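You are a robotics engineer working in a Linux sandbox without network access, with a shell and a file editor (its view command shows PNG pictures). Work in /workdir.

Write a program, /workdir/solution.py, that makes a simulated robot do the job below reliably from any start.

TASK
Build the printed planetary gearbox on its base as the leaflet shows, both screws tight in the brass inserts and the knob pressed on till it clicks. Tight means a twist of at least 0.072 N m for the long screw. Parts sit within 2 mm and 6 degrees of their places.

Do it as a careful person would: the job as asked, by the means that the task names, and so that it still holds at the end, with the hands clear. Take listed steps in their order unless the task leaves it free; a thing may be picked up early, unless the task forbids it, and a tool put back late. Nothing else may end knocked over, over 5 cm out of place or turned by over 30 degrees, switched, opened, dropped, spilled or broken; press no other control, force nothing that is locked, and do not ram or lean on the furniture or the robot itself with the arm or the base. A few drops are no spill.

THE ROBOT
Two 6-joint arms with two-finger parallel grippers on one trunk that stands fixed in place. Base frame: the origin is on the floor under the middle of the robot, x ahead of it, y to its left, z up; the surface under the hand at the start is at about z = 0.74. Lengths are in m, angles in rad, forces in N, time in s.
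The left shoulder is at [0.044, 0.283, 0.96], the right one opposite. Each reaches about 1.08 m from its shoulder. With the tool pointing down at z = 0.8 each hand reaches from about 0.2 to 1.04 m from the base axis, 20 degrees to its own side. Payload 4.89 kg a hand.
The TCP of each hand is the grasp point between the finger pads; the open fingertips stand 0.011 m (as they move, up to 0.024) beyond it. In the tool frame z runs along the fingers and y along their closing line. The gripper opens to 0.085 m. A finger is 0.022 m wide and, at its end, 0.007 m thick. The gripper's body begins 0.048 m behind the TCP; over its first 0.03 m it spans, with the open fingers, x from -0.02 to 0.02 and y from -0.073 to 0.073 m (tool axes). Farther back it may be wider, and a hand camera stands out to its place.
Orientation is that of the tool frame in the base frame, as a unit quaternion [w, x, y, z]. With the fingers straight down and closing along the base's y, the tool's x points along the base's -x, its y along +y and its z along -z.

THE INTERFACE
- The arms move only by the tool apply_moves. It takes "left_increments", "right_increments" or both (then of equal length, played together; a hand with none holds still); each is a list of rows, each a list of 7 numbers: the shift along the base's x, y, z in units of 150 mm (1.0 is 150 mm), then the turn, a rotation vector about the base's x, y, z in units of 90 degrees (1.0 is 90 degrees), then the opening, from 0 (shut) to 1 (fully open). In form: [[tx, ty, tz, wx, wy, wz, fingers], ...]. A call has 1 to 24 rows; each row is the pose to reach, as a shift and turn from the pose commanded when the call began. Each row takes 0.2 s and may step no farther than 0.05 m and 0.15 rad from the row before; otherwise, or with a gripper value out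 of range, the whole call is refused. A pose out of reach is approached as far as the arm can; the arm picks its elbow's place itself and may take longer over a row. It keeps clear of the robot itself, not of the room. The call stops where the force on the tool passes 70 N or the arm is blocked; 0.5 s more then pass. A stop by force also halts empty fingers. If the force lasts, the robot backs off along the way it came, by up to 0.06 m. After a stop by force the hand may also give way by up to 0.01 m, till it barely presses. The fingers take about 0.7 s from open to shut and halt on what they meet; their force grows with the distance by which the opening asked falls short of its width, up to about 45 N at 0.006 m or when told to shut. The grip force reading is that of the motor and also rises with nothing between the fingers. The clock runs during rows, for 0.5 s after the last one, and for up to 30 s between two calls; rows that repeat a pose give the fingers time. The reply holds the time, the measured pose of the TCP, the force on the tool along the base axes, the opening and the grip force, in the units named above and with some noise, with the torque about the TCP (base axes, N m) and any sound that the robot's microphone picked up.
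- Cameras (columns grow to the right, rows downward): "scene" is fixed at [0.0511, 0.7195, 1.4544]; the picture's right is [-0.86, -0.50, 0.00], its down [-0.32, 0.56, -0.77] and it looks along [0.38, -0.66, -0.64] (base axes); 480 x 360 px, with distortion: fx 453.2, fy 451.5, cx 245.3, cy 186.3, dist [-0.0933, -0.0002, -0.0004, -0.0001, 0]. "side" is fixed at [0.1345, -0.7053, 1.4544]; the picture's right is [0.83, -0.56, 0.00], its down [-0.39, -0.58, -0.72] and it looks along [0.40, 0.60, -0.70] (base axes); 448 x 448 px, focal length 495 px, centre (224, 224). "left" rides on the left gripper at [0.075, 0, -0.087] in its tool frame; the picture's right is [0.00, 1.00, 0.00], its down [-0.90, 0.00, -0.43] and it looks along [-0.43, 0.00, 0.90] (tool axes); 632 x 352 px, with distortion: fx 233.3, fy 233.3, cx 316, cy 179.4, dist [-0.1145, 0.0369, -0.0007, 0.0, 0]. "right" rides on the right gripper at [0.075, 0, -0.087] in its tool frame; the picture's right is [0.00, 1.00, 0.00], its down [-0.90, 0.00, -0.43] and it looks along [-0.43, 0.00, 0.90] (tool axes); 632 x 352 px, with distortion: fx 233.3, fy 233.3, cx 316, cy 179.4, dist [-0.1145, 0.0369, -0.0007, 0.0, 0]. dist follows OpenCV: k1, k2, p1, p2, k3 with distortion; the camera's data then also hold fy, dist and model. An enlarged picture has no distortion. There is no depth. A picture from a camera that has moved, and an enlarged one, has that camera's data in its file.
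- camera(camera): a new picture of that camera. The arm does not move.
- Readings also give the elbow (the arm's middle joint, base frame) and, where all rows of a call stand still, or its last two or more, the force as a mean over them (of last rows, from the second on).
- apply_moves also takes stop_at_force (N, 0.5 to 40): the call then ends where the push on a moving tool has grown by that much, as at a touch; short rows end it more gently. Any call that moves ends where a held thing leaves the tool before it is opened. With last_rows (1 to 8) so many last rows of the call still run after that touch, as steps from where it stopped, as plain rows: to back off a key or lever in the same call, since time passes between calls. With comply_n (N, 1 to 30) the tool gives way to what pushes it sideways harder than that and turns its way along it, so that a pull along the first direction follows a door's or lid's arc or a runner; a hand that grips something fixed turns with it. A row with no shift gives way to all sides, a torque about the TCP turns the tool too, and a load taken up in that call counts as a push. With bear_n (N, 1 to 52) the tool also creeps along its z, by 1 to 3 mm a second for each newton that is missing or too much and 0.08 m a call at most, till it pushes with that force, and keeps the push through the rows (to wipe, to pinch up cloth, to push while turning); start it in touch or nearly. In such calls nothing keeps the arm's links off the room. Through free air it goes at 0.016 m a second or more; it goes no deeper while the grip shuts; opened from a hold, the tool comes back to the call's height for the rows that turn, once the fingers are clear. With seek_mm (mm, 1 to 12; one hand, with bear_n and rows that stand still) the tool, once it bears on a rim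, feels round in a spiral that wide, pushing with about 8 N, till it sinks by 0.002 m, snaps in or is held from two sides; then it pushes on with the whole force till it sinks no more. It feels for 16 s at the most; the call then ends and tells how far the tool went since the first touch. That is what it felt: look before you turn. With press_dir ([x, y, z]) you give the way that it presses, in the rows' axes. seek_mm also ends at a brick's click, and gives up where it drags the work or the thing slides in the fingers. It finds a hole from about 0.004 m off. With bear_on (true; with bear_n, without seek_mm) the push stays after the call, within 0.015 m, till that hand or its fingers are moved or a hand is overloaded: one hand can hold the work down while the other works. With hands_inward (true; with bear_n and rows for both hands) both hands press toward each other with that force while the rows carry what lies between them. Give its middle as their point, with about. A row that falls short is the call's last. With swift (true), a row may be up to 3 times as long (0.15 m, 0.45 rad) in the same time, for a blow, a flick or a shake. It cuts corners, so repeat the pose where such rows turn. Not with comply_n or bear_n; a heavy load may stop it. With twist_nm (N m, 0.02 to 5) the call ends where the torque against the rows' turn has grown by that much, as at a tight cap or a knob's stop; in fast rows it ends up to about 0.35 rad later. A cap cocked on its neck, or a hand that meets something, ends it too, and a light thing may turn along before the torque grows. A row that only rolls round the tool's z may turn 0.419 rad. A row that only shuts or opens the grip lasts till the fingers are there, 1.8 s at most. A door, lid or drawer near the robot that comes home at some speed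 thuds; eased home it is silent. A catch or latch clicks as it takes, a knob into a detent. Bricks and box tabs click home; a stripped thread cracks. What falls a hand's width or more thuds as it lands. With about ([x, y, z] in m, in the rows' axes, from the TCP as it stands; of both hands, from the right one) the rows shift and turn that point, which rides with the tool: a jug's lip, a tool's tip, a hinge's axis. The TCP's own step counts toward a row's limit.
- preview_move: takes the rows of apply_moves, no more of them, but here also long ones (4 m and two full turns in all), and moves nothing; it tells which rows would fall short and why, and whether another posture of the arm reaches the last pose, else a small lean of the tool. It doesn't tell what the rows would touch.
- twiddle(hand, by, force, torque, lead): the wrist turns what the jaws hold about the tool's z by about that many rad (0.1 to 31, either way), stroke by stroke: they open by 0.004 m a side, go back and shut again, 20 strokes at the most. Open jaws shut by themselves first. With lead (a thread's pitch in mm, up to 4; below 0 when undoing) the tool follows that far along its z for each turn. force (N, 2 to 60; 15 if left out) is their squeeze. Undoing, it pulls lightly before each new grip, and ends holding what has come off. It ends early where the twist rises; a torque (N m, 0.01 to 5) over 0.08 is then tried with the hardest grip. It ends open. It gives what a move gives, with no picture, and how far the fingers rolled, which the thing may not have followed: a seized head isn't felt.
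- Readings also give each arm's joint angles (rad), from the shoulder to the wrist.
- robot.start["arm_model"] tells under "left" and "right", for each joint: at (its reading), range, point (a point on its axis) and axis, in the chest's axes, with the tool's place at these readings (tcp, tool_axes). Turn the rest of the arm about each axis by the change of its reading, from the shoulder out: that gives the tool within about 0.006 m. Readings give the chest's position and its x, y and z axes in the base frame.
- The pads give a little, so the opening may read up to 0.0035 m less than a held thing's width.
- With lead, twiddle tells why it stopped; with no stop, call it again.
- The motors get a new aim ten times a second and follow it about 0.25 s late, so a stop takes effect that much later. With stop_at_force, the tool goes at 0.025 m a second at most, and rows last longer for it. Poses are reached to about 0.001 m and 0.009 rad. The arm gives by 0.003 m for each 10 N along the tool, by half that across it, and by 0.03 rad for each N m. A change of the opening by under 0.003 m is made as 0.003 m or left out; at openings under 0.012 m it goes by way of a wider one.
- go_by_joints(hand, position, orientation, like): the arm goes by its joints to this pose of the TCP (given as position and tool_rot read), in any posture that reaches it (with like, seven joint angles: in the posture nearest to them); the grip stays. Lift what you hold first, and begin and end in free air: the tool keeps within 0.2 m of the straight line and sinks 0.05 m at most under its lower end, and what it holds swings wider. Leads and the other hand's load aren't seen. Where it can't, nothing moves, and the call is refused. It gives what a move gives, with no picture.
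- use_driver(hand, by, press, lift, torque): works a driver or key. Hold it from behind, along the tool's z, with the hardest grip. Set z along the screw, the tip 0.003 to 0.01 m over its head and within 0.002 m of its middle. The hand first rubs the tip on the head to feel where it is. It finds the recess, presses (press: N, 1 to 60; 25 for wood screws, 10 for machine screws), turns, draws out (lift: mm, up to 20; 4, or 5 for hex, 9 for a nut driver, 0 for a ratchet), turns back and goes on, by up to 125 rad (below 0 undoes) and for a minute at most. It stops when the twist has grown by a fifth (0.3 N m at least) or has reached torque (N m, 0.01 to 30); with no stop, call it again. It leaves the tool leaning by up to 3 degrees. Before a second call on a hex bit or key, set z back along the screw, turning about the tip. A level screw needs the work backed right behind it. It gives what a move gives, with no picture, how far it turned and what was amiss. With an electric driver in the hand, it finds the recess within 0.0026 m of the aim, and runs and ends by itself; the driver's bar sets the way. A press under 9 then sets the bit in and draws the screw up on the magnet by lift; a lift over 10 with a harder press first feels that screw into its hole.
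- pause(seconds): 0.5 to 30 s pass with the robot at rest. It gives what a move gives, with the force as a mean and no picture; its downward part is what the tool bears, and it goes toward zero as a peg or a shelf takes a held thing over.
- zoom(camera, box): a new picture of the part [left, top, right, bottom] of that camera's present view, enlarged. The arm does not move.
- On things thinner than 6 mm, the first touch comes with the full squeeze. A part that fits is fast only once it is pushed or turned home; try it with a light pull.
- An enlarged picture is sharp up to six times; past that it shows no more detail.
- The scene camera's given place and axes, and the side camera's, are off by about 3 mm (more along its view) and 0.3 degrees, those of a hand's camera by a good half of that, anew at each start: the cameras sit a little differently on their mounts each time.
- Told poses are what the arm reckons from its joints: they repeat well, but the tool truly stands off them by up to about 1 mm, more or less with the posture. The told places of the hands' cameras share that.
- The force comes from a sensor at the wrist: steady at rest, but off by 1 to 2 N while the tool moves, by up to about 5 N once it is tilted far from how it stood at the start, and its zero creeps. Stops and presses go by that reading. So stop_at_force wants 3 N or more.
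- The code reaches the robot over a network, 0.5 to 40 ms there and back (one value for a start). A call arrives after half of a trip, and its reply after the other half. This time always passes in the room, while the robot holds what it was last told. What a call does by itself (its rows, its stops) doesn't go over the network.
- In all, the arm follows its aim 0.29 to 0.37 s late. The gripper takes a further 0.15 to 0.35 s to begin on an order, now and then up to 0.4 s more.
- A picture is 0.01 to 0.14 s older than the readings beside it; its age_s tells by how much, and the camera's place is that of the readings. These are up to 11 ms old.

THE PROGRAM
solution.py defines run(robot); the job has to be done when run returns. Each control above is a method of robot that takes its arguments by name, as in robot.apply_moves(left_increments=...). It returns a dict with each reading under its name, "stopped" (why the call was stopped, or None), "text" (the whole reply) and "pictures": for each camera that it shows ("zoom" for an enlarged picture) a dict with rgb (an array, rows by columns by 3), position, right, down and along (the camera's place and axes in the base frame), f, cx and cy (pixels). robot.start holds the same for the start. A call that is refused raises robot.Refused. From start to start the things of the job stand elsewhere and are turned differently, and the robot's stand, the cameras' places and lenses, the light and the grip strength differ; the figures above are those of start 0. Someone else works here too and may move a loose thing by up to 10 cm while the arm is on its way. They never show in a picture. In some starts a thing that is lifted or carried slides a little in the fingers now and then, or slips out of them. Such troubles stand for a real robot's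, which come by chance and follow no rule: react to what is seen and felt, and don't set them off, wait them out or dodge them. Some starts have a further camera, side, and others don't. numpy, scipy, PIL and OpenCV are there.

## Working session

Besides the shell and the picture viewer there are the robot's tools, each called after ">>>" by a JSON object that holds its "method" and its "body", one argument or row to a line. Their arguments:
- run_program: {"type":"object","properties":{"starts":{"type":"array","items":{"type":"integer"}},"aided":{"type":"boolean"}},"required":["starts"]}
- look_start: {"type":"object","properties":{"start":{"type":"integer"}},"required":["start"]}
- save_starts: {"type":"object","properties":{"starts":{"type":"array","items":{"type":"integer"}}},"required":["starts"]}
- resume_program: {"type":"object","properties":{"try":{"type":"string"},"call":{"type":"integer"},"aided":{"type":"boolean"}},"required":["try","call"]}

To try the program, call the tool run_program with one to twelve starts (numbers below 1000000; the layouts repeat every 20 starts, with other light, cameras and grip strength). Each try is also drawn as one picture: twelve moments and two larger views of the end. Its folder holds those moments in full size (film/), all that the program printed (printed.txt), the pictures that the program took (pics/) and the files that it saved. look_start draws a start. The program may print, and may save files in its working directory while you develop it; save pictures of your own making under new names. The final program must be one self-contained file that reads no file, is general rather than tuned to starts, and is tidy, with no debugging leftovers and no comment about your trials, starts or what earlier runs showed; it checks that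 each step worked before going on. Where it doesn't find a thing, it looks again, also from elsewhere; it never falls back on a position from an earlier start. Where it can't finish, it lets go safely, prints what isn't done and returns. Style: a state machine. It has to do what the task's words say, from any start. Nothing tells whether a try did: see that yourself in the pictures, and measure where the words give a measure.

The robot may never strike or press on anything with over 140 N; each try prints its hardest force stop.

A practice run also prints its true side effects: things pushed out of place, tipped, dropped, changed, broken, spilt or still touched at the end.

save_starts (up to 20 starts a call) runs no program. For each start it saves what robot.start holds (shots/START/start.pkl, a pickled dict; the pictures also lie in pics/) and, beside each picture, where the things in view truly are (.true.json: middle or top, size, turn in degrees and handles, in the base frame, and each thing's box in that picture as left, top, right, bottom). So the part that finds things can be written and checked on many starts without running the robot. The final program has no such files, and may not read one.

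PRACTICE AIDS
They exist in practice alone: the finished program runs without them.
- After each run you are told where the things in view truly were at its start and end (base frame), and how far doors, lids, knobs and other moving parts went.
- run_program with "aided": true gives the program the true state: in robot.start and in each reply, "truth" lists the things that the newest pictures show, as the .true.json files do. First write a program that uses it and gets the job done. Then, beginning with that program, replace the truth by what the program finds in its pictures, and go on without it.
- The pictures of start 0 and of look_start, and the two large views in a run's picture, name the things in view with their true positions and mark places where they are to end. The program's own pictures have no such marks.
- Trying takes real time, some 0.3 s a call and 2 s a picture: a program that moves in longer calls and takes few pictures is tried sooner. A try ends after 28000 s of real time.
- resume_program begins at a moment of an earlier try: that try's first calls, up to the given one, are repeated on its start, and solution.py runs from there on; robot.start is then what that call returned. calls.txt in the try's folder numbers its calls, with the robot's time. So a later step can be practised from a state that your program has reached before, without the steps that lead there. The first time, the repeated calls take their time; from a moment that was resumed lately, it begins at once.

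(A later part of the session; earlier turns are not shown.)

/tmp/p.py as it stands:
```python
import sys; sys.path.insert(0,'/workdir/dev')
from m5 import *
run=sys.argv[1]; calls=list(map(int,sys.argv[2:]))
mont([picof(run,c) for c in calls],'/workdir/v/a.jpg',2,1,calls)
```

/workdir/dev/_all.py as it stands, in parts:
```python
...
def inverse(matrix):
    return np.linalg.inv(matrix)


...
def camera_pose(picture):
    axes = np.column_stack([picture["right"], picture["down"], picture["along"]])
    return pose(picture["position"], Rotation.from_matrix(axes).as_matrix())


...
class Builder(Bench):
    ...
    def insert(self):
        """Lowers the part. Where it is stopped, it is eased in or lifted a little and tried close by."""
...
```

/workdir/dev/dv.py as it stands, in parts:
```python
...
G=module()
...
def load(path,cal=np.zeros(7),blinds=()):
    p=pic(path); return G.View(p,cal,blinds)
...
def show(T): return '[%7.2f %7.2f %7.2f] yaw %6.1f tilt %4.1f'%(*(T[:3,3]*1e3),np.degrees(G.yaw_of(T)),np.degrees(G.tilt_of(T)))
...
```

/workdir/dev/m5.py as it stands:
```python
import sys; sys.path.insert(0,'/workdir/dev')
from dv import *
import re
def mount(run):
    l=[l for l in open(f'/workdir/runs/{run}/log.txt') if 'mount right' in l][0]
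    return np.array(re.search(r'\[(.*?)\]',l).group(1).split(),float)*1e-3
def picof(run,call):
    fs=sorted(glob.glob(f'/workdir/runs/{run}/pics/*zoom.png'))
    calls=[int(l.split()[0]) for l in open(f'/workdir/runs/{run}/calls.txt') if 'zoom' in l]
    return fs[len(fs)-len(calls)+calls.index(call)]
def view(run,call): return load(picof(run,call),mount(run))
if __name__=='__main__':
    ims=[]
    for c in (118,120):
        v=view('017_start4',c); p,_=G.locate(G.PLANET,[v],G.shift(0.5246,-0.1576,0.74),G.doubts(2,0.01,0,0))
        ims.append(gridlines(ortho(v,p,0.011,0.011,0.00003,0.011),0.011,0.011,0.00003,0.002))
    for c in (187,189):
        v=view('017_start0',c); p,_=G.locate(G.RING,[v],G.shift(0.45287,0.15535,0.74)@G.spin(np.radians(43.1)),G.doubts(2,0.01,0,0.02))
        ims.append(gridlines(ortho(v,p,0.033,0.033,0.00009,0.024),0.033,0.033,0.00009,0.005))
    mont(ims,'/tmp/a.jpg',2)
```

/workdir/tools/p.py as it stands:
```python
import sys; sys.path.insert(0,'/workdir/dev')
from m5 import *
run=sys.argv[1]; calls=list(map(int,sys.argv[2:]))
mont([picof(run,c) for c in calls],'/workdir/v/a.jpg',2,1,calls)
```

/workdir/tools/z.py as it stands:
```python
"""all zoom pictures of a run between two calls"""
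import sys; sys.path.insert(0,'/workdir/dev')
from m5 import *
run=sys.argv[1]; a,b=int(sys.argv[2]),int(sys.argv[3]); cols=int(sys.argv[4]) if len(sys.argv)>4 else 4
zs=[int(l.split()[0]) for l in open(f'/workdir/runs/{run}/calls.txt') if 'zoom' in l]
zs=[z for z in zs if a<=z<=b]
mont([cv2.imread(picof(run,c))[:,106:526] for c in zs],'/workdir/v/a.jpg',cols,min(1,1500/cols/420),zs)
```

```bash
cd /workdir && python tools/p.py 033_start117 548 549 555 556; grep -n -B8 -A14 "block is not" runs/030_start110/log.txt | cut -c1-170 | head -70; grep -n pause runs/033_start120/calls.txt
```

```text
641-      settle<drive         #588 r [ 461.07   -1.93 1036.61] yaw   89.5 tilt  0.6 err   0.8  -0.5   1.2 F   0.0   0.3  -3.5 w 42.1 
642-      #589 use_driver: heard: click | turned: 0.0 | stopped: the twist has grown
643-      go<rise              #590 r [ 459.77   -5.43 1055.11] yaw   90.6 tilt  1.2 err   0.1  -0.7   1.0 F  -0.3   0.3  -3.9 w 42.1 
644-      go<stop_steadying    #592 l [ 357.39   71.01  869.04] yaw  -44.8 tilt 42.5 err  -0.1  -0.4  -3.1 F   0.9   1.1  -1.9 w 0.0 
645-      go<park              #594 l [ 350.69  679.41 1150.04] yaw   -0.1 tilt  0.4 err   0.7  -0.6   0.0 F  -0.0  -0.6   0.9 w 0.0 
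646-== carry [the screws tightened and the driver back in its block] call 594 t=1189 real 3286 cpu 150
647-    grasp          #597 [ 520.86 -302.56  849.19] yaw   75.2 tilt  0.4 share 0.60  in tool  0.00  0.03 -0.16 
648-    measure_block  #598 [ 512.87 -334.73  740.00] yaw   76.8 tilt  0.0 share 0.21  moved -0.49 -0.00 -0.00
649:the screws tightened and the driver back in its block: the block is not where it was
650-== recover [the screws tightened and the driver back in its block] call 598 t=1191 real 3293 cpu 151
651-      go<rise              #601 r [ 521.58 -303.49 1051.66] yaw   75.5 tilt  0.7 err   0.0   0.0   0.0 F  -0.2  -0.1  -3.7 w 42.1 
652-== carry [the screws tightened and the driver back in its block] call 601 t=1195 real 3298 cpu 151
653-    grasp          #604 [ 521.58 -303.89  849.35] yaw   75.7 tilt  0.2 share 0.65  in tool -0.02  0.05 -0.15 
654-    measure_block  #605 [ 512.87 -334.58  740.00] yaw   76.8 tilt  0.0 share 0.23  moved -0.50  0.14 -0.00
655:the screws tightened and the driver back in its block: the block is not where it was
656-== recover [the screws tightened and the driver back in its block] call 605 t=1197 real 3304 cpu 151
657-      go<rise              #608 r [ 521.54 -303.21 1051.75] yaw   75.9 tilt  0.3 err   0.0   0.0   0.0 F  -0.1  -0.0  -3.6 w 42.1 
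658-== carry [the screws tightened and the driver back in its block] call 608 t=1201 real 3310 cpu 151
659-    grasp          #611 [ 521.54 -303.88  849.25] yaw   75.6 tilt  0.2 share 0.63  in tool -0.04  0.05 -0.14 
660-    measure_block  #612 [ 511.63 -335.50  740.00] yaw   75.6 tilt  0.0 share 0.69  moved -1.73 -0.78 -0.00
661-== insert [the screws tightened and the driver back in its block] call 612 t=1202 real 3316 cpu 152
662-      go<insert            #613 r [ 511.44 -335.21 1051.35] yaw   75.9 tilt  0.3 err  -0.3   0.2  -0.2 F  -0.1   0.4  -3.6 w 42.1 
663-      go<insert            #614 r [ 512.04 -335.11 1009.25] yaw   75.9 tilt  0.3 err   0.3   0.3  -0.3 F   0.1   0.7  -3.4 w 42.1 
664-      settle<insert        #615 r [ 511.84 -334.61 1009.05] yaw   75.9 tilt  0.3 err   0.4   0.6  -0.6 F   0.2   0.3  -3.8 w 42.1 
665-      go<insert            #617 r [ 511.64 -334.21  942.75] yaw   75.9 tilt  0.3 err   0.2   1.0   5.2 F   0.2  -0.3  -2.8 w 42.1 STOP
666-== release [the screws tightened and the driver back in its block] call 617 t=1220 real 3340 cpu 152
667-      set_fingers<let_go   #618 r [ 511.94 -335.11  942.85] yaw   75.9 tilt  0.3 err   0.5   0.1   0.1 F  -0.2   0.2  -0.6 w 47.6 
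668-      go<rise              #619 r [ 511.54 -335.01  973.05] yaw   75.9 tilt  0.3 err   0.1   0.2   0.3 F  -0.2  -0.2  -0.6 w 47.6 
669-== check [the screws tightened and the driver back in its block] call 619 t=1224 real 3344 cpu 152
295:295 532.5 s pause
296:296 533.5 s pause
332:332 601.6 s pause
333:333 602.6 s pause
```

View /workdir/v/a.jpg

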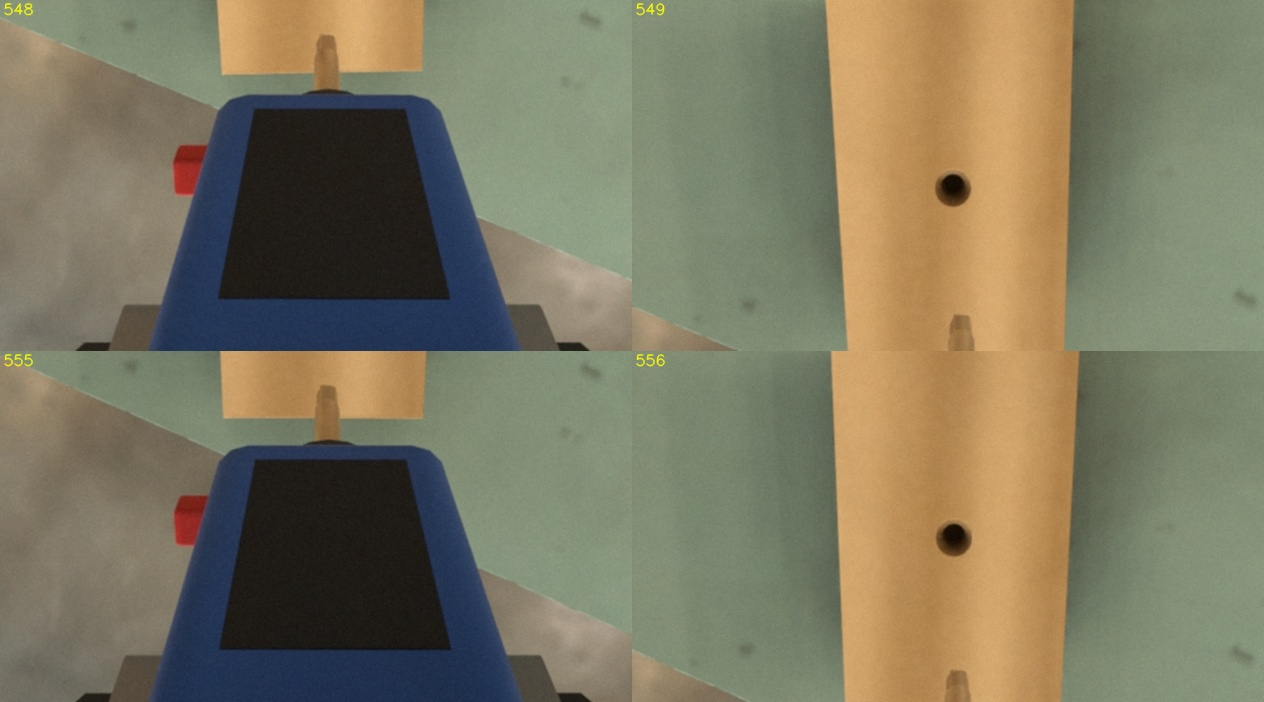

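```bash
cd /workdir && sed -n 286,345p runs/033_start120/calls.txt | awk '{printf "%s:%s:%s ", $1,$2,substr($4,1,1)}'; python tools/z.py 033_start120 286 345 6; python - <<'EOF'
import sys; sys.path.insert(0,'/workdir/dev')
from m5 import *
import json
r='033_start120'
for z in [int(l.split()[0]) for l in open(f'/workdir/runs/{r}/calls.txt') if 'zoom' in l]:
    if 286<=z<=345:
        j=json.load(open(picof(r,z)[:-4]+'.json')); cam=G.camera_pose(j); t=cam@G.inverse(G.CAMERA_SEAT); print(z,j.get('camera',''),show(t@G.DOWN))
EOF
```

```text
286:519.9:a 287:519.9:z 288:524.0:a 289:524.0:z 290:525.9:a 291:525.9:z 292:527.5:a 293:529.6:a 294:531.5:a 295:532.5:p 296:533.5:p 297:535.4:a 298:537.3:a 299:540.4:a 300:540.4:z 301:543.0:a 302:543.0:z 303:546.9:a 304:547.0:z 305:552.3:a 306:553.6:a 307:556.3:a 308:556.3:z 309:558.6:a 310:558.6:z 311:561.1:a 312:561.2:z 313:563.4:a 314:563.5:z 315:566.0:a 316:566.0:z 317:568.3:a 318:568.3:z 319:570.8:a 320:570.8:z 321:573.1:a 322:573.1:z 323:585.9:a 324:587.6:a 325:587.6:z 326:590.1:a 327:590.2:z 328:594.1:a 329:594.1:z 330:597.7:a 331:600.6:a 332:601.6:p 333:602.6:p 334:603.9:a 335:605.8:a 336:611.0:a 337:617.5:a 338:617.6:z 339:619.5:a 340:619.5:z 341:621.1:a 342:623.2:a 343:625.1:a 344:627.4:a 345:627.4:z 287  [ 384.66  -12.53  888.63] yaw   43.9 tilt  0.5
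289  [ 380.34  271.25  860.23] yaw  -45.1 tilt  0.1
291  [ 327.44  323.56  842.32] yaw  -45.1 tilt  0.1
300  [ 402.83  324.86  860.10] yaw   -0.1 tilt  0.2
302  [ 327.91  324.54  860.05] yaw  -34.4 tilt  0.1
304  [ 334.16  332.96  859.83] yaw   51.4 tilt  0.2
308  [ 574.85 -480.14 1120.27] yaw   -0.0 tilt  0.2
310  [ 574.85 -249.68 1120.57] yaw   -0.1 tilt  0.2
312  [ 574.94   -0.26 1120.26] yaw   -0.0 tilt  0.2
314  [ 575.02  199.88 1119.55] yaw   -0.0 tilt  0.2
316  [ 334.92  199.80 1120.23] yaw   -0.1 tilt  0.1
318  [ 334.87    0.02 1119.59] yaw   -0.1 tilt  0.1
320  [ 335.01 -249.48 1120.64] yaw   -0.1 tilt  0.2
322  [ 335.02 -480.69 1120.05] yaw   -0.0 tilt  0.1
325  [ 462.54  313.18  860.16] yaw   -0.1 tilt  0.2
327  [ 449.35  294.64  859.97] yaw   34.4 tilt  0.0
329  [ 452.25  313.06  859.71] yaw  -51.5 tilt  0.3
338  [ 379.22  239.46  860.31] yaw  -96.8 tilt  0.3
340  [ 386.42  313.55  842.67] yaw  -96.8 tilt  0.6
345  [ 388.40  313.46  807.76] yaw  -98.4 tilt  0.2
```

View /workdir/v/a.jpg

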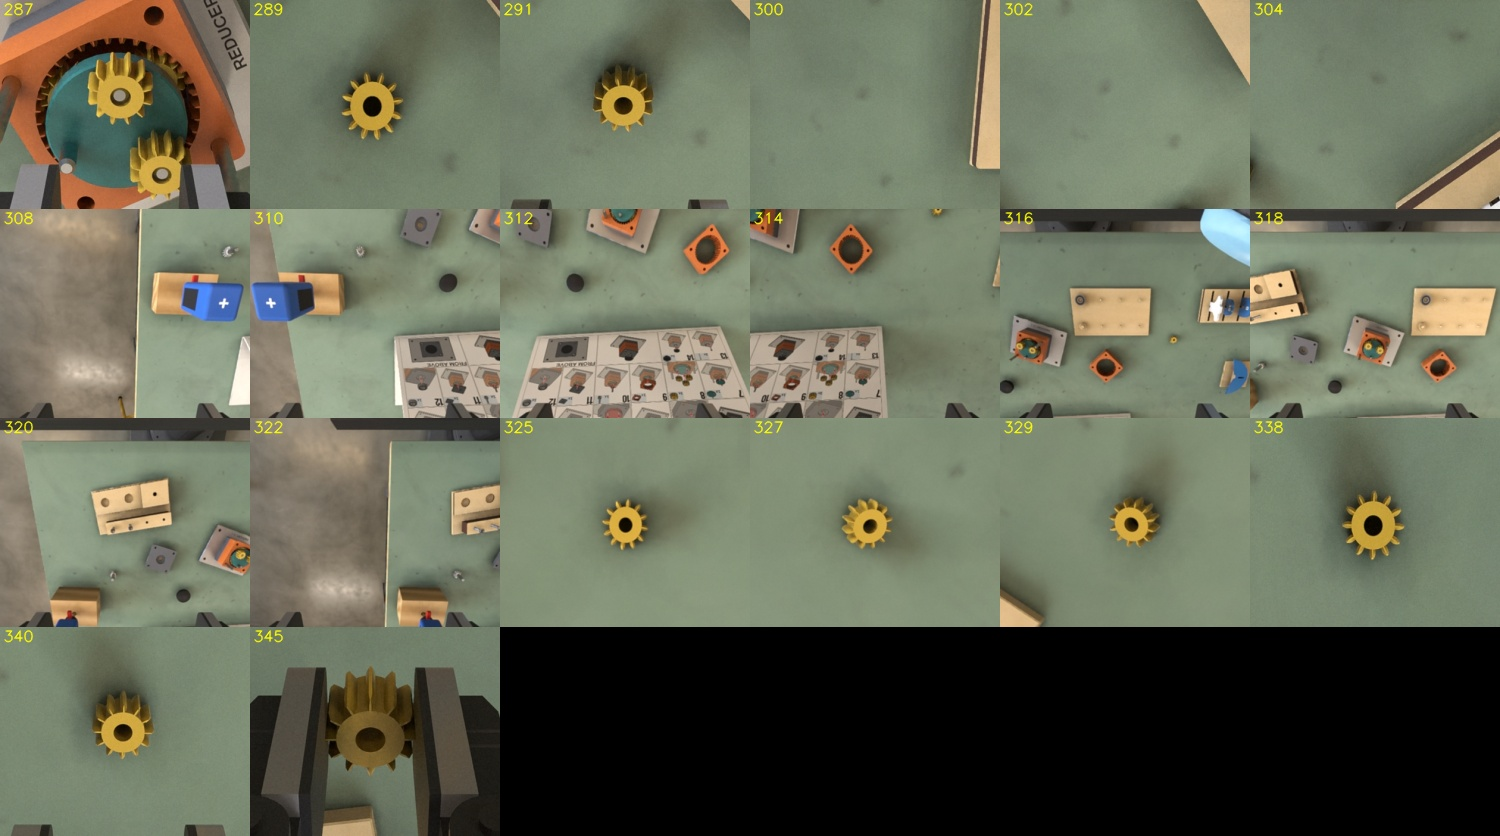

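```bash
cd /workdir && cat runs/02[3-9]*/log.txt runs/03*/log.txt | grep -E "^      #[0-9]+ (apply_moves|pause|use_driver)" | sed -E 's/^ *#[0-9]+ //; s/[0-9.-]+/N/g' | sort | uniq -c | sort -rn | cut -c1-260 | head -30; grep -l "did not get out of the way\|did not get to its place" runs/0*/log.txt
```

```text
    366 apply_moves: hardest press of base, trunk or arm so far: N N
    180 apply_moves: stops so far: N, the hardest at N N
     44 use_driver: heard: click | turned: N | stopped: the twist has grown
     21 apply_moves: heard: snap
     17 apply_moves: hardest press of base, trunk or arm so far: N N | stops so far: N
     12 apply_moves: stopped in row N (right hand): the held thing left the tool; the commanded pose is now the measured one
      9 apply_moves: stopped in row N (left hand): the held thing left the tool; the commanded pose is now the measured one
      4 apply_moves: heard: click
      3 pause: hardest press of base, trunk or arm so far: N N
      3 apply_moves: the right forearm leant on something, up to N N | hardest press of base, trunk or arm so far: N N | stops so far: N
      3 apply_moves: the right forearm leant on something, up to N N | hardest press of base, trunk or arm so far: N N
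      3 apply_moves: heard: thud
      3 apply_moves: hardest press of base, trunk or arm so far: N N | stopped in row N (left hand): the held thing left the tool; the commanded pose is now the measured one
      2 use_driver: heard: click | hardest press of base, trunk or arm so far: N N | turned: N | stopped: the twist has grown
      2 pause: stops so far: N, the hardest at N N
      2 apply_moves: stops so far: N, the hardest at N N | stopped in row N (left hand): the held thing left the tool; the commanded pose is now the measured one
      2 apply_moves: heard: thud | stopped in row N (left hand): the held thing left the tool; the commanded pose is now the measured one
      1 use_driver: heard: click, click | stops so far: N, the hardest at N N | turned: N | stopped: the twist has grown
      1 use_driver: heard: click | stops so far: N, the hardest at N N | turned: N | stopped: the twist has grown
      1 use_driver: hardest press of base, trunk or arm so far: N N | turned: N | stopped: the bit has left its recess
      1 use_driver: hardest press of base, trunk or arm so far: N N | stopped: the held thing left the tool; the commanded pose is now the measured one | turned: N
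      1 apply_moves: the right forearm leant on something, up to N N | hardest press of base, trunk or arm so far: N N | stops so far: N | stopped in row N (right hand): the arm was blocked (forearm on something outside); the commanded pose is now the measured
      1 apply_moves: stops so far: N, the hardest at N N | stopped in row N (right hand): the force on the tool passed its limit at N N (the readings are from after the stop); the commanded pose is now the measured one
      1 apply_moves: heard: snap | stops so far: N, the hardest at N N
      1 apply_moves: heard: snap | hardest press of base, trunk or arm so far: N N | stops so far: N
runs/018_start10/log.txt
runs/018_start11/log.txt
runs/018_start6/log.txt
runs/022_start40/log.txt
runs/022_start42/log.txt
runs/022_start44/log.txt
runs/022_start51/log.txt
runs/023_start69/log.txt
runs/023_start77/log.txt
runs/028_start80/log.txt
runs/029_start101/log.txt
runs/029_start105/log.txt
```

```bash
cd /workdir && for r in 029_start101 029_start105 028_start80; do echo "--- $r"; grep -B6 -A3 "did not get out of the way\|did not get to its place" runs/$r/log.txt | cut -c1-220; done; echo; grep -H "hardest press" runs/029*/log.txt runs/030*/log.txt | awk -F: '{print $1}' | uniq -c; for f in runs/029*/log.txt runs/030*/log.txt; do grep -m1 -B4 -A1 "hardest press\|stops so far" $f | cut -c1-200 | sed "s|^|${f:9:8} |"; done | head -60
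```

```text
--- 029_start101
    <genexpr>      #498 [ 413.42  -48.29  769.21] yaw  -68.0 tilt  0.0 share 0.24  moved -0.25 -0.26  0.21
    <genexpr>      #498 [ 413.48  -47.67  764.84] yaw  -68.0 tilt  0.0 share 0.46  moved -0.19  0.36 -0.16
== choose [the knob] call 498 t=950 real 2798 cpu 129
      go<park              #499 r [ 349.86 -680.17 1149.77] yaw    0.0 tilt  0.3 err  -0.1  -0.2  -0.2 F   0.3   0.5   0.0 w 85.1 
    plan left [ 480.10 -227.19  773.84] yaw  -15.0 tilt  0.0 part [ 480.10 -227.19  740.00] yaw   -0.0 tilt  0.0
== pick [the knob] call 499 t=956 real 2806 cpu 130
the knob: the hand did not get to its place
== recover [the knob] call 501 t=964 real 2815 cpu 130
      set_fingers<back_off #504 l [ 545.53 -219.50 1147.83] yaw  -14.6 tilt  0.7 err   0.0   0.1   0.0 F  -0.3  -0.6   0.5 w 42.2 
      go<back_off          #505 l [ 544.63 -218.60 1150.83] yaw  -14.6 tilt  0.6 err  -1.4   1.0 -37.0 F  -1.0  -0.4   0.3 w 42.2 
--- 029_start105
    <genexpr>      #569 [ 481.23   25.40  768.85] yaw  -66.8 tilt  0.0 share 0.23  moved -0.14 -0.03 -0.15
    <genexpr>      #569 [ 481.41   25.50  765.13] yaw  -66.8 tilt  0.0 share 0.24  moved  0.05  0.07  0.13
== choose [the knob] call 569 t=1068 real 2898 cpu 145
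      go<park              #571 r [ 350.59 -680.12 1149.86] yaw   -0.2 tilt  0.2 err   0.6  -0.1  -0.1 F  -0.4   1.4  -0.5 w 85.1 
    plan left [ 550.05 -198.63  773.84] yaw  -15.0 tilt  0.0 part [ 550.05 -198.63  740.00] yaw   -0.0 tilt  0.0
== pick [the knob] call 571 t=1076 real 2908 cpu 146
the knob: the hand did not get to its place
== recover [the knob] call 573 t=1083 real 2917 cpu 146
      set_fingers<back_off #576 l [ 607.67 -171.40 1147.06] yaw  -14.4 tilt  0.6 err   0.0   0.0   0.0 F   0.1  -0.4   0.6 w 42.4 
      go<back_off          #577 l [ 606.77 -170.80 1151.56] yaw  -14.4 tilt  0.6 err  -1.2   0.3 -35.5 F  -0.3  -0.1   0.2 w 42.4 
== choose [the knob] call 577 t=1087 real 2922 cpu 146
    plan left [ 550.05 -198.63  773.84] yaw  -45.0 tilt  0.0 part [ 550.05 -198.63  740.00] yaw   -0.0 tilt  0.0
== pick [the knob] call 577 t=1087 real 2923 cpu 146
the knob: the hand did not get to its place
== recover [the knob] call 578 t=1089 real 2924 cpu 147
      set_fingers<back_off #581 l [ 605.37 -173.50 1150.36] yaw  -15.9 tilt  0.6 err   0.0   0.0   0.0 F   0.1   0.0   0.4 w 42.4 
      go<back_off          #582 l [ 604.57 -173.00 1154.96] yaw  -15.9 tilt  0.8 err  -0.9   0.1 -35.4 F   0.4  -0.4   0.1 w 42.4 
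== choose [the knob] call 582 t=1093 real 2928 cpu 147
    plan left [ 550.05 -198.63  773.84] yaw   15.0 tilt  0.0 part [ 550.05 -198.63  740.00] yaw   -0.0 tilt  0.0
== pick [the knob] call 582 t=1093 real 2929 cpu 147
the knob: the hand did not get to its place
== recover [the knob] call 583 t=1095 real 2932 cpu 148
      set_fingers<back_off #586 l [ 607.07 -173.00 1153.76] yaw   -9.8 tilt  1.1 err   0.1   0.0   0.0 F   0.3  -0.5   0.3 w 42.4 
      go<back_off          #587 l [ 605.87 -171.20 1160.46] yaw   -9.9 tilt  1.4 err  -0.9   1.1 -33.3 F   0.5  -0.4   0.1 w 42.4 
--- 028_start80
dowel 2: it is not to be seen
== give_up [dowel 2] call 567 t=1190 real 1766 cpu 301
      set_fingers<back_off #570 r [ 885.34 -158.62  879.78] yaw  -51.4 tilt  0.2 err   0.0   0.0   0.0 F   0.7  -0.4   0.7 w 85.3 
      go<back_off          #571 r [ 885.14 -158.82  919.68] yaw  -51.4 tilt  0.2 err  -0.3  -0.1  -0.1 F   0.0  -0.5  -0.4 w 85.3 
== finish [dowel 2] call 571 t=1196 real 1773 cpu 301
      go<park              #573 r [ 855.74 -187.12 1036.48] yaw  -48.9 tilt  0.6 err 505.7 492.9 -113.5 F   0.8  -0.6  -0.7 w 85.3 
dowel 2: the hand did not get out of the way
== give_up [dowel 2] call 573 t=1199 real 1777 cpu 301
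      set_fingers<back_off #576 r [ 855.74 -186.92 1036.38] yaw  -48.9 tilt  0.6 err   0.0   0.0   0.0 F   0.4  -0.6  -0.1 w 85.3 
      go<back_off          #577 r [ 854.94 -187.32 1076.38] yaw  -48.9 tilt  0.6 err  -0.5  -0.1   0.0 F   0.2  -0.2   0.2 w 85.3 
== finish [dowel 2] call 577 t=1204 real 1783 cpu 301
      go<park              #578 r [ 854.54 -187.32 1113.88] yaw  -48.9 tilt  0.6 err 504.5 492.7 -36.1 F  -0.2  -0.5  -0.5 w 85.3 
dowel 2: the hand did not get out of the way
== give_up [dowel 2] call 578 t=1206 real 1785 cpu 301
      set_fingers<back_off #581 r [ 854.34 -187.32 1113.78] yaw  -48.8 tilt  0.7 err   0.0   0.0  -0.1 F  -0.3  -0.1  -0.9 w 85.3 
      go<back_off          #582 r [ 852.84 -187.92 1118.48] yaw  -48.9 tilt  0.7 err  -1.1  -0.4 -35.4 F  -0.2  -0.7  -0.3 w 85.3 
== finish [dowel 2] call 582 t=1210 real 1789 cpu 301
      go<park              #583 r [ 851.94 -187.92 1121.58] yaw  -48.9 tilt  0.9 err 501.9 492.1 -28.4 F  -0.1  -0.4  -0.1 w 85.3 
dowel 2: the hand did not get out of the way
== give_up [dowel 2] call 583 t=1211 real 1790 cpu 301
      set_fingers<back_off #586 r [ 851.84 -187.92 1121.68] yaw  -48.8 tilt  0.9 err   0.0   0.0   0.0 F  -0.3  -0.5  -0.0 w 85.3 
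      go<back_off          #587 r [ 850.44 -188.72 1125.88] yaw  -48.9 tilt  1.0 err  -0.8  -0.5 -35.8 F   0.4  -0.3  -1.4 w 85.3 
```

```bash
cd /workdir && grep -rhi "short" runs/0[01]*/printed.txt runs/0[012]*/log.txt 2>/dev/null | sed -E 's/[0-9.-]+/N/g' | sort | uniq -c | sort -rn | cut -c1-400 | head; grep -rh -i "torque" runs/00*/printed.txt runs/03[12]*/log.txt dev/exp32.py 2>/dev/null | head -5 | cut -c1-300; cat dev/exp32.py | head -40
```

```text
      7 short [N N  N ] [N N N]
      5 short [ N N   N] [N N N]
      5 short [ N N   N] [ N N  N]
      4 short [N N  N] [ N N  N]
      2 short [N N  N] [N N N]
      2 short [ N N    N] [N N     N]
      1 {'stopped': None, 'right hand would fall short': "row N, N, N, N, N, N, N, N, N, N, N, N, N, N, N, N, N, N, N, N, N, N, N (row N: the arm would meet the robot's body; short by N m and N rad; no clear posture reaches the last pose from here)", 'pictures': {}}
      1 short [N N  N ] [N N N ]
      1 short [N N  N ] [N N  N]
      1 short [N N  N ] [N  N N ]
left_torque: [-0.11, 0.08, -0.08]
right_torque: [0.06, 0.04, -0.02]
dict_keys(['stopped', 'text', 't', 'left_position', 'left_tool_rot', 'left_force', 'left_torque', 'left_width', 'left_finger_force', 'left_joint angles', 'left_elbow', 'right_position', 'right_tool_rot', 'right_force', 'right_torque', 'right_width', 'right_finger_force', 'right_joint angles', 'right
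        r=B.robot.apply_moves(right_increments=[[0,0,0,0,0,0,0]]*3); h.read(r); v.append(r['right_torque'])
import sys, os, time; sys.path.insert(0,'/workdir/dev')
from dv import G, np, show
from gearbox import *
import wrap as W
def tq(B,tag):
    h=B.right; v=[]
    for _ in range(2):
        r=B.robot.apply_moves(right_increments=[[0,0,0,0,0,0,0]]*3); h.read(r); v.append(r['right_torque'])
    print('   >>',tag,'yaw %.2f'%np.degrees(yaw_of(h.tool@DOWN)),'bit',np.round(carry(h.held,BIT)*1e3,2),'F',np.round(h.force,1),'T',np.round(v,3).tolist(),h.heard); h.heard=''
def main(robot):
    run_screw=G.Builder.run_screw
    def new(B,head):
        h=B.right
        if len(B.slack_screws)==1: tq(B,'free')
        ok=run_screw(B,head); print('   >> tight',ok,np.round(carry(h.held,BIT)*1e3,2),head*1e3)
        if len(B.slack_screws)==1:
            tq(B,'after click'); h.bear(9); tq(B,'eased')
            for k in range(7):
                h.play([h.aim@spin(0.03)]*2); h.aim=h.aim; tq(B,'rolled %d'%k)
            h.rise(0.03,0.01); tq(B,'free'); raise KeyboardInterrupt
        return ok
    G.Builder.run_screw=new
    W.main(robot,resume='/workdir/runs/030_start112/state0378.pkl')
```

```bash
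cd /workdir && cat dev/fake.py; cat dev/fakeall.sh; cat dev/a.py; for f in runs/029*/log.txt runs/030*/log.txt; do awk -v r=${f:9:8} '/^== insert/ {n=0; s=$0} /go<insert/ {n++} /^== (release|recover)/ && s!="" {if (n>3) print r, substr(s,10,40), n-2, $2; s=""}' $f; done
```

```text
"""kinematic stand-in for the robot: real survey pictures, every later fit returns its prior"""
import sys,os,glob,pickle,time; sys.path.insert(0,'/workdir/dev')
run=sys.argv[1]; os.makedirs('/tmp/fake/'+run,exist_ok=True)
import dv; from dv import G,np,pic,show
import wrap as W
from scipy.spatial.transform import Rotation
os.chdir('/tmp/fake/'+run)
N=int(run.split('start')[-1])
class Refused(Exception): pass
class Fake:
    Refused=Refused
    def __init__(s):
        s.start=pickle.load(open('/workdir/shots/%d/start.pkl'%(N%20),'rb')); s.T={}; s.w={}; s.t=0; s.k=0
        s.pics=sorted(glob.glob('/workdir/runs/%s/pics/*_zoom.png'%run))[:8]; s.seat={}
        for h in ('left','right'):
            w,x,y,z=s.start[h+'_tool_rot']; s.T[h]=G.pose(s.start[h+'_position'],Rotation.from_quat([x,y,z,w]).as_matrix()); s.w[h]=0.085
            s.seat[h]=G.CAMERA_SEAT
    def reply(s):
        r={'t':s.t,'stopped':None,'text':''}
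        for h,T in s.T.items():
            x,y,z,w=Rotation.from_matrix(T[:3,:3]).as_quat(); r.update({h+'_tool_rot':[w,x,y,z],h+'_position':T[:3,3].copy(),h+'_width':s.w[h],h+'_force':[0,0,0]})
        return r
    def apply_moves(s,left_increments=None,right_increments=None,**o):
        h='left' if left_increments else 'right'; rows=np.array(left_increments or right_increments); assert 1<=len(rows)<=24
        prev=np.zeros(3),np.eye(3)
        for r in rows:
            cur=r[:3]*0.15,G.turn(r[3:6]*np.pi/2)
            if np.linalg.norm(cur[0]-prev[0])>0.05 or np.linalg.norm(G.turn_vector(cur[1]@prev[1].T))>0.15 or not 0<=r[6]<=1: raise Refused('row too long')
            prev=cur
        T=s.T[h]; s.T[h]=G.pose(T[:3,3]+cur[0],cur[1]@T[:3,:3]); s.t+=0.2*len(rows)+0.5; s.w[h]=rows[-1,6]*0.085
        B=s.B
        if B.steadying and h=='left' and o.get('stop_at_force')==5: s.T[h][2,3]+=0.005
        if B.part is not None and B.hand.name==h and s.w[h]<B.part.kind.width and (B.hand.load or np.linalg.norm(B.part.middle-s.T[h][:3,3])<0.04): s.w[h]=B.part.kind.width-0.001
        return s.reply()
    def use_driver(s,**k): return dict(s.reply(),stopped='the twist has grown')
    def pause(s,**k): return s.reply()
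    def zoom(s,camera,box):
        r=s.reply(); s.k+=1
        if s.k<=8: p=pic(s.pics[s.k-1])
        else:
            C=s.T[camera]@s.seat[camera]; z=632/(box[2]-box[0]); f=233.3*z
            p=dict(position=C[:3,3],right=C[:3,0],down=C[:3,1],along=C[:3,2],f=f,cx=(316-box[0])*z,cy=(179-box[1])*z,rgb=np.zeros((352,632,3),np.uint8))
            if s.k==9: stub()
        r['pictures']={'zoom':p}; return r
def stub():
    real=G.fit
    G.fit=lambda shape,views,place,*a,**k:real(shape,views,place,*a,**k) if views[0].rgb.any() else G.Fit(place,0.9,100); G.locate=lambda kind,views,place,*a,**k:G.Fit(place,0.9,100)
    G.fit_held=lambda kind,views,tool,grasp:(G.Fit(tool@grasp,0.9,100),False)
    G.to_tooth=lambda k,v,p:p; G.calibrate=lambda v,sh,p:(np.zeros(7),p)
    G.rummage=lambda kind,v,pt,g:G.Fit(G.shift(*pt[:2],0.74),0.9,100)
F=Fake()
YAW={0:100,1:100,2:107,3:100,4:65,5:66,6:90,7:90,8:90,9:90,10:76,11:94,12:94,13:56,14:90,15:77,16:92,17:115,18:85,19:89}
def find_driver(self,survey):
    spot=survey.spots(G.DRIVER,1)[0][0]; p=G.shift(*spot[:2],0.74)@G.spin(np.radians(YAW[N%20])); self.fixtures[G.BLOCK]=G.Thing(G.BLOCK,p); return p
G.Bench.find_driver=find_driver
old=[f for f in sorted(glob.glob('state*.pkl')) if f!='state0000.pkl'][:1] if len(sys.argv)<3 else []
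for f in glob.glob('state*.pkl'):
    if f not in old: os.remove(f)
def hook(B,state):
    F.B=B
    if old:
        F.k=99; stub()
        for h in (B.left,B.right): F.T[h.name]=h.tool; F.w[h.name]=h.width
W.main(F,hook=hook,resume=os.path.abspath(old[0]) if old else None)
#!/bin/bash
cd /workdir
printf "%s\n" 022_start40 022_start41 022_start42 022_start43 022_start44 022_start45 018_start6 018_start7 022_start48 023_start69 023_start70 022_start51 023_start72 023_start73 023_start74 023_start75 023_start76 023_start77 023_start78 023_start79 | xargs -P2 -I{} sh -c "python3 dev/fake.py {} $1 2>&1 | tail -1 | sed 's/^/{} /'"
import sys; sys.path.insert(0,'/workdir/dev')
from dv import *
import wrap as W, re
class R: pass
def st(run,call):
    fs=sorted(glob.glob(f'/workdir/runs/{run}/state*.pkl')); f=[f for f in fs if int(f[-8:-4])<=call][-1]
    return W.unpick(f,R())[1]
def axis(h,tool):
    across,wrist,out,up=h.joints(tool); UP=G.UP
    ahead,distance=np.cross(across,UP),np.hypot(out,up)
    cosine=(G.UPPER_ARM**2+distance**2-G.FOREARM**2)/(2*G.UPPER_ARM*distance)
    slope=np.arctan2(up,out)+np.arccos(np.clip(cosine,-1,1))
    elbow=h.shoulder+G.UPPER_ARM*(np.cos(slope)*ahead+np.sin(slope)*UP)
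    return across,wrist,wrist+h.side*0.13*across,elbow
if __name__=='__main__':
  for run,call,dz in (('023_start76',74,0.003),('023_start69',601,0),('023_start69',610,0),('022_start45',0,0)):
    if call==0: continue
    B=st(run,call); h=B.right; tool=G.shift(z=dz)@B.approach
    across,wrist,end,elbow=axis(h,tool)
    d=[t for t in B.loose if t.kind is G.DRIVER][0]
    print(run,'tool',show(tool@G.DOWN),'driver',show(d.place)); print(' wrist',wrist,'end',end,'elbow',elbow,'shoulder',h.shoulder)
    top=G.carry(d.place,[(x,y,0.224) for x in np.linspace(-.021,.021,7) for y in np.linspace(-.021,.021,7)])
    for name,a,b in (('forearm',end,elbow),('w1',wrist,end)):
        t=np.clip((top-a)@(b-a)/((b-a)@(b-a)),0,1); D=np.linalg.norm(top-(a+t[:,None]*(b-a)),axis=1); k=D.argmin()
        print('  ',name,'dist %.3f at t=%.2f'%(D[k],t[k]),'offset',top[k]-(a+t[k]*(b-a)),'across',(top[k]-(a+t[k]*(b-a)))@across)
    rel=B.relief(B.part); print('   gap',rel.gap(h.arm_points(tool),rel.known))
start100  [the bearing in the cover] call 428 t=8 7 release
start101  [the sun gear] call 339 t=630 real 1197 2 release
start101  [the screws tightened and the driver ba 3 release
start102  [the bearing in the cover] call 390 t=7 3 release
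start103  [the bearing in the base] call 59 t=152 3 release
start103  [the lower ring] call 227 t=414 real 76 18 recover
start103  [the upper ring] call 381 t=667 real 13 3 release
start103  [the sun gear] call 403 t=705 real 1442 2 release
start103  [the bearing in the cover] call 445 t=7 3 release
start104  [the middle carrier] call 238 t=444 rea 2 release
start104  [the bearing in the cover] call 395 t=6 3 release
start104  [screw 1] call 428 t=750 real 1503 cpu  9 release
start105  [the bearing in the cover] call 414 t=7 3 release
start106  [the bearing in the base] call 58 t=155 3 release
start106  [the bearing in the cover] call 378 t=6 3 release
start107  [the lower ring] call 197 t=381 real 69 9 release
start107  [the middle carrier] call 233 t=441 rea 2 release
start107  [the bearing in the cover] call 377 t=6 7 release
start107  [screw 1] call 410 t=737 real 1644 cpu  5 release
start107  [screw 2] call 438 t=786 real 1759 cpu  5 release
start108  [the sun gear] call 352 t=617 real 1280 2 release
start108  [the bearing in the cover] call 398 t=6 3 release
start108  [screw 1] call 425 t=736 real 1765 cpu  5 release
start108  [screw 2] call 455 t=787 real 1999 cpu  5 release
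start109  [the bearing in the base] call 59 t=154 5 release
start109  [the lower ring] call 223 t=434 real 84 3 release
start109  [the middle carrier] call 246 t=475 rea 2 release
start109  [the upper ring] call 391 t=746 real 15 3 release
start109  [the sun gear] call 415 t=785 real 1663 2 release
start109  [the bearing in the cover] call 463 t=8 7 release
start109  [screw 2] call 558 t=1040 real 2480 cpu 5 release
start110  [the bearing in the base] call 58 t=153 5 release
start110  [the lower ring] call 211 t=411 real 77 18 recover
start112  [the sun gear] call 328 t=617 real 1310 2 release
start112  [the bearing in the cover] call 370 t=6 3 release
start113  [the bearing in the base] call 60 t=157 13 release
start113  [the bearing in the cover] call 396 t=7 3 release
start114  [the bearing in the base] call 58 t=150 3 release
start114  [the sun gear] call 349 t=625 real 1330 2 release
start114  [the bearing in the cover] call 488 t=1 3 release
start114  [the bearing in the cover] call 530 t=1 3 release
start114  [the bearing in the cover] call 570 t=1 3 release
start115  [the lower ring] call 243 t=470 real 87 9 release
start115  [the middle carrier] call 276 t=525 rea 2 release
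start115  [the sun gear] call 383 t=712 real 1533 2 release
start115  [the bearing in the cover] call 427 t=7 3 release
```

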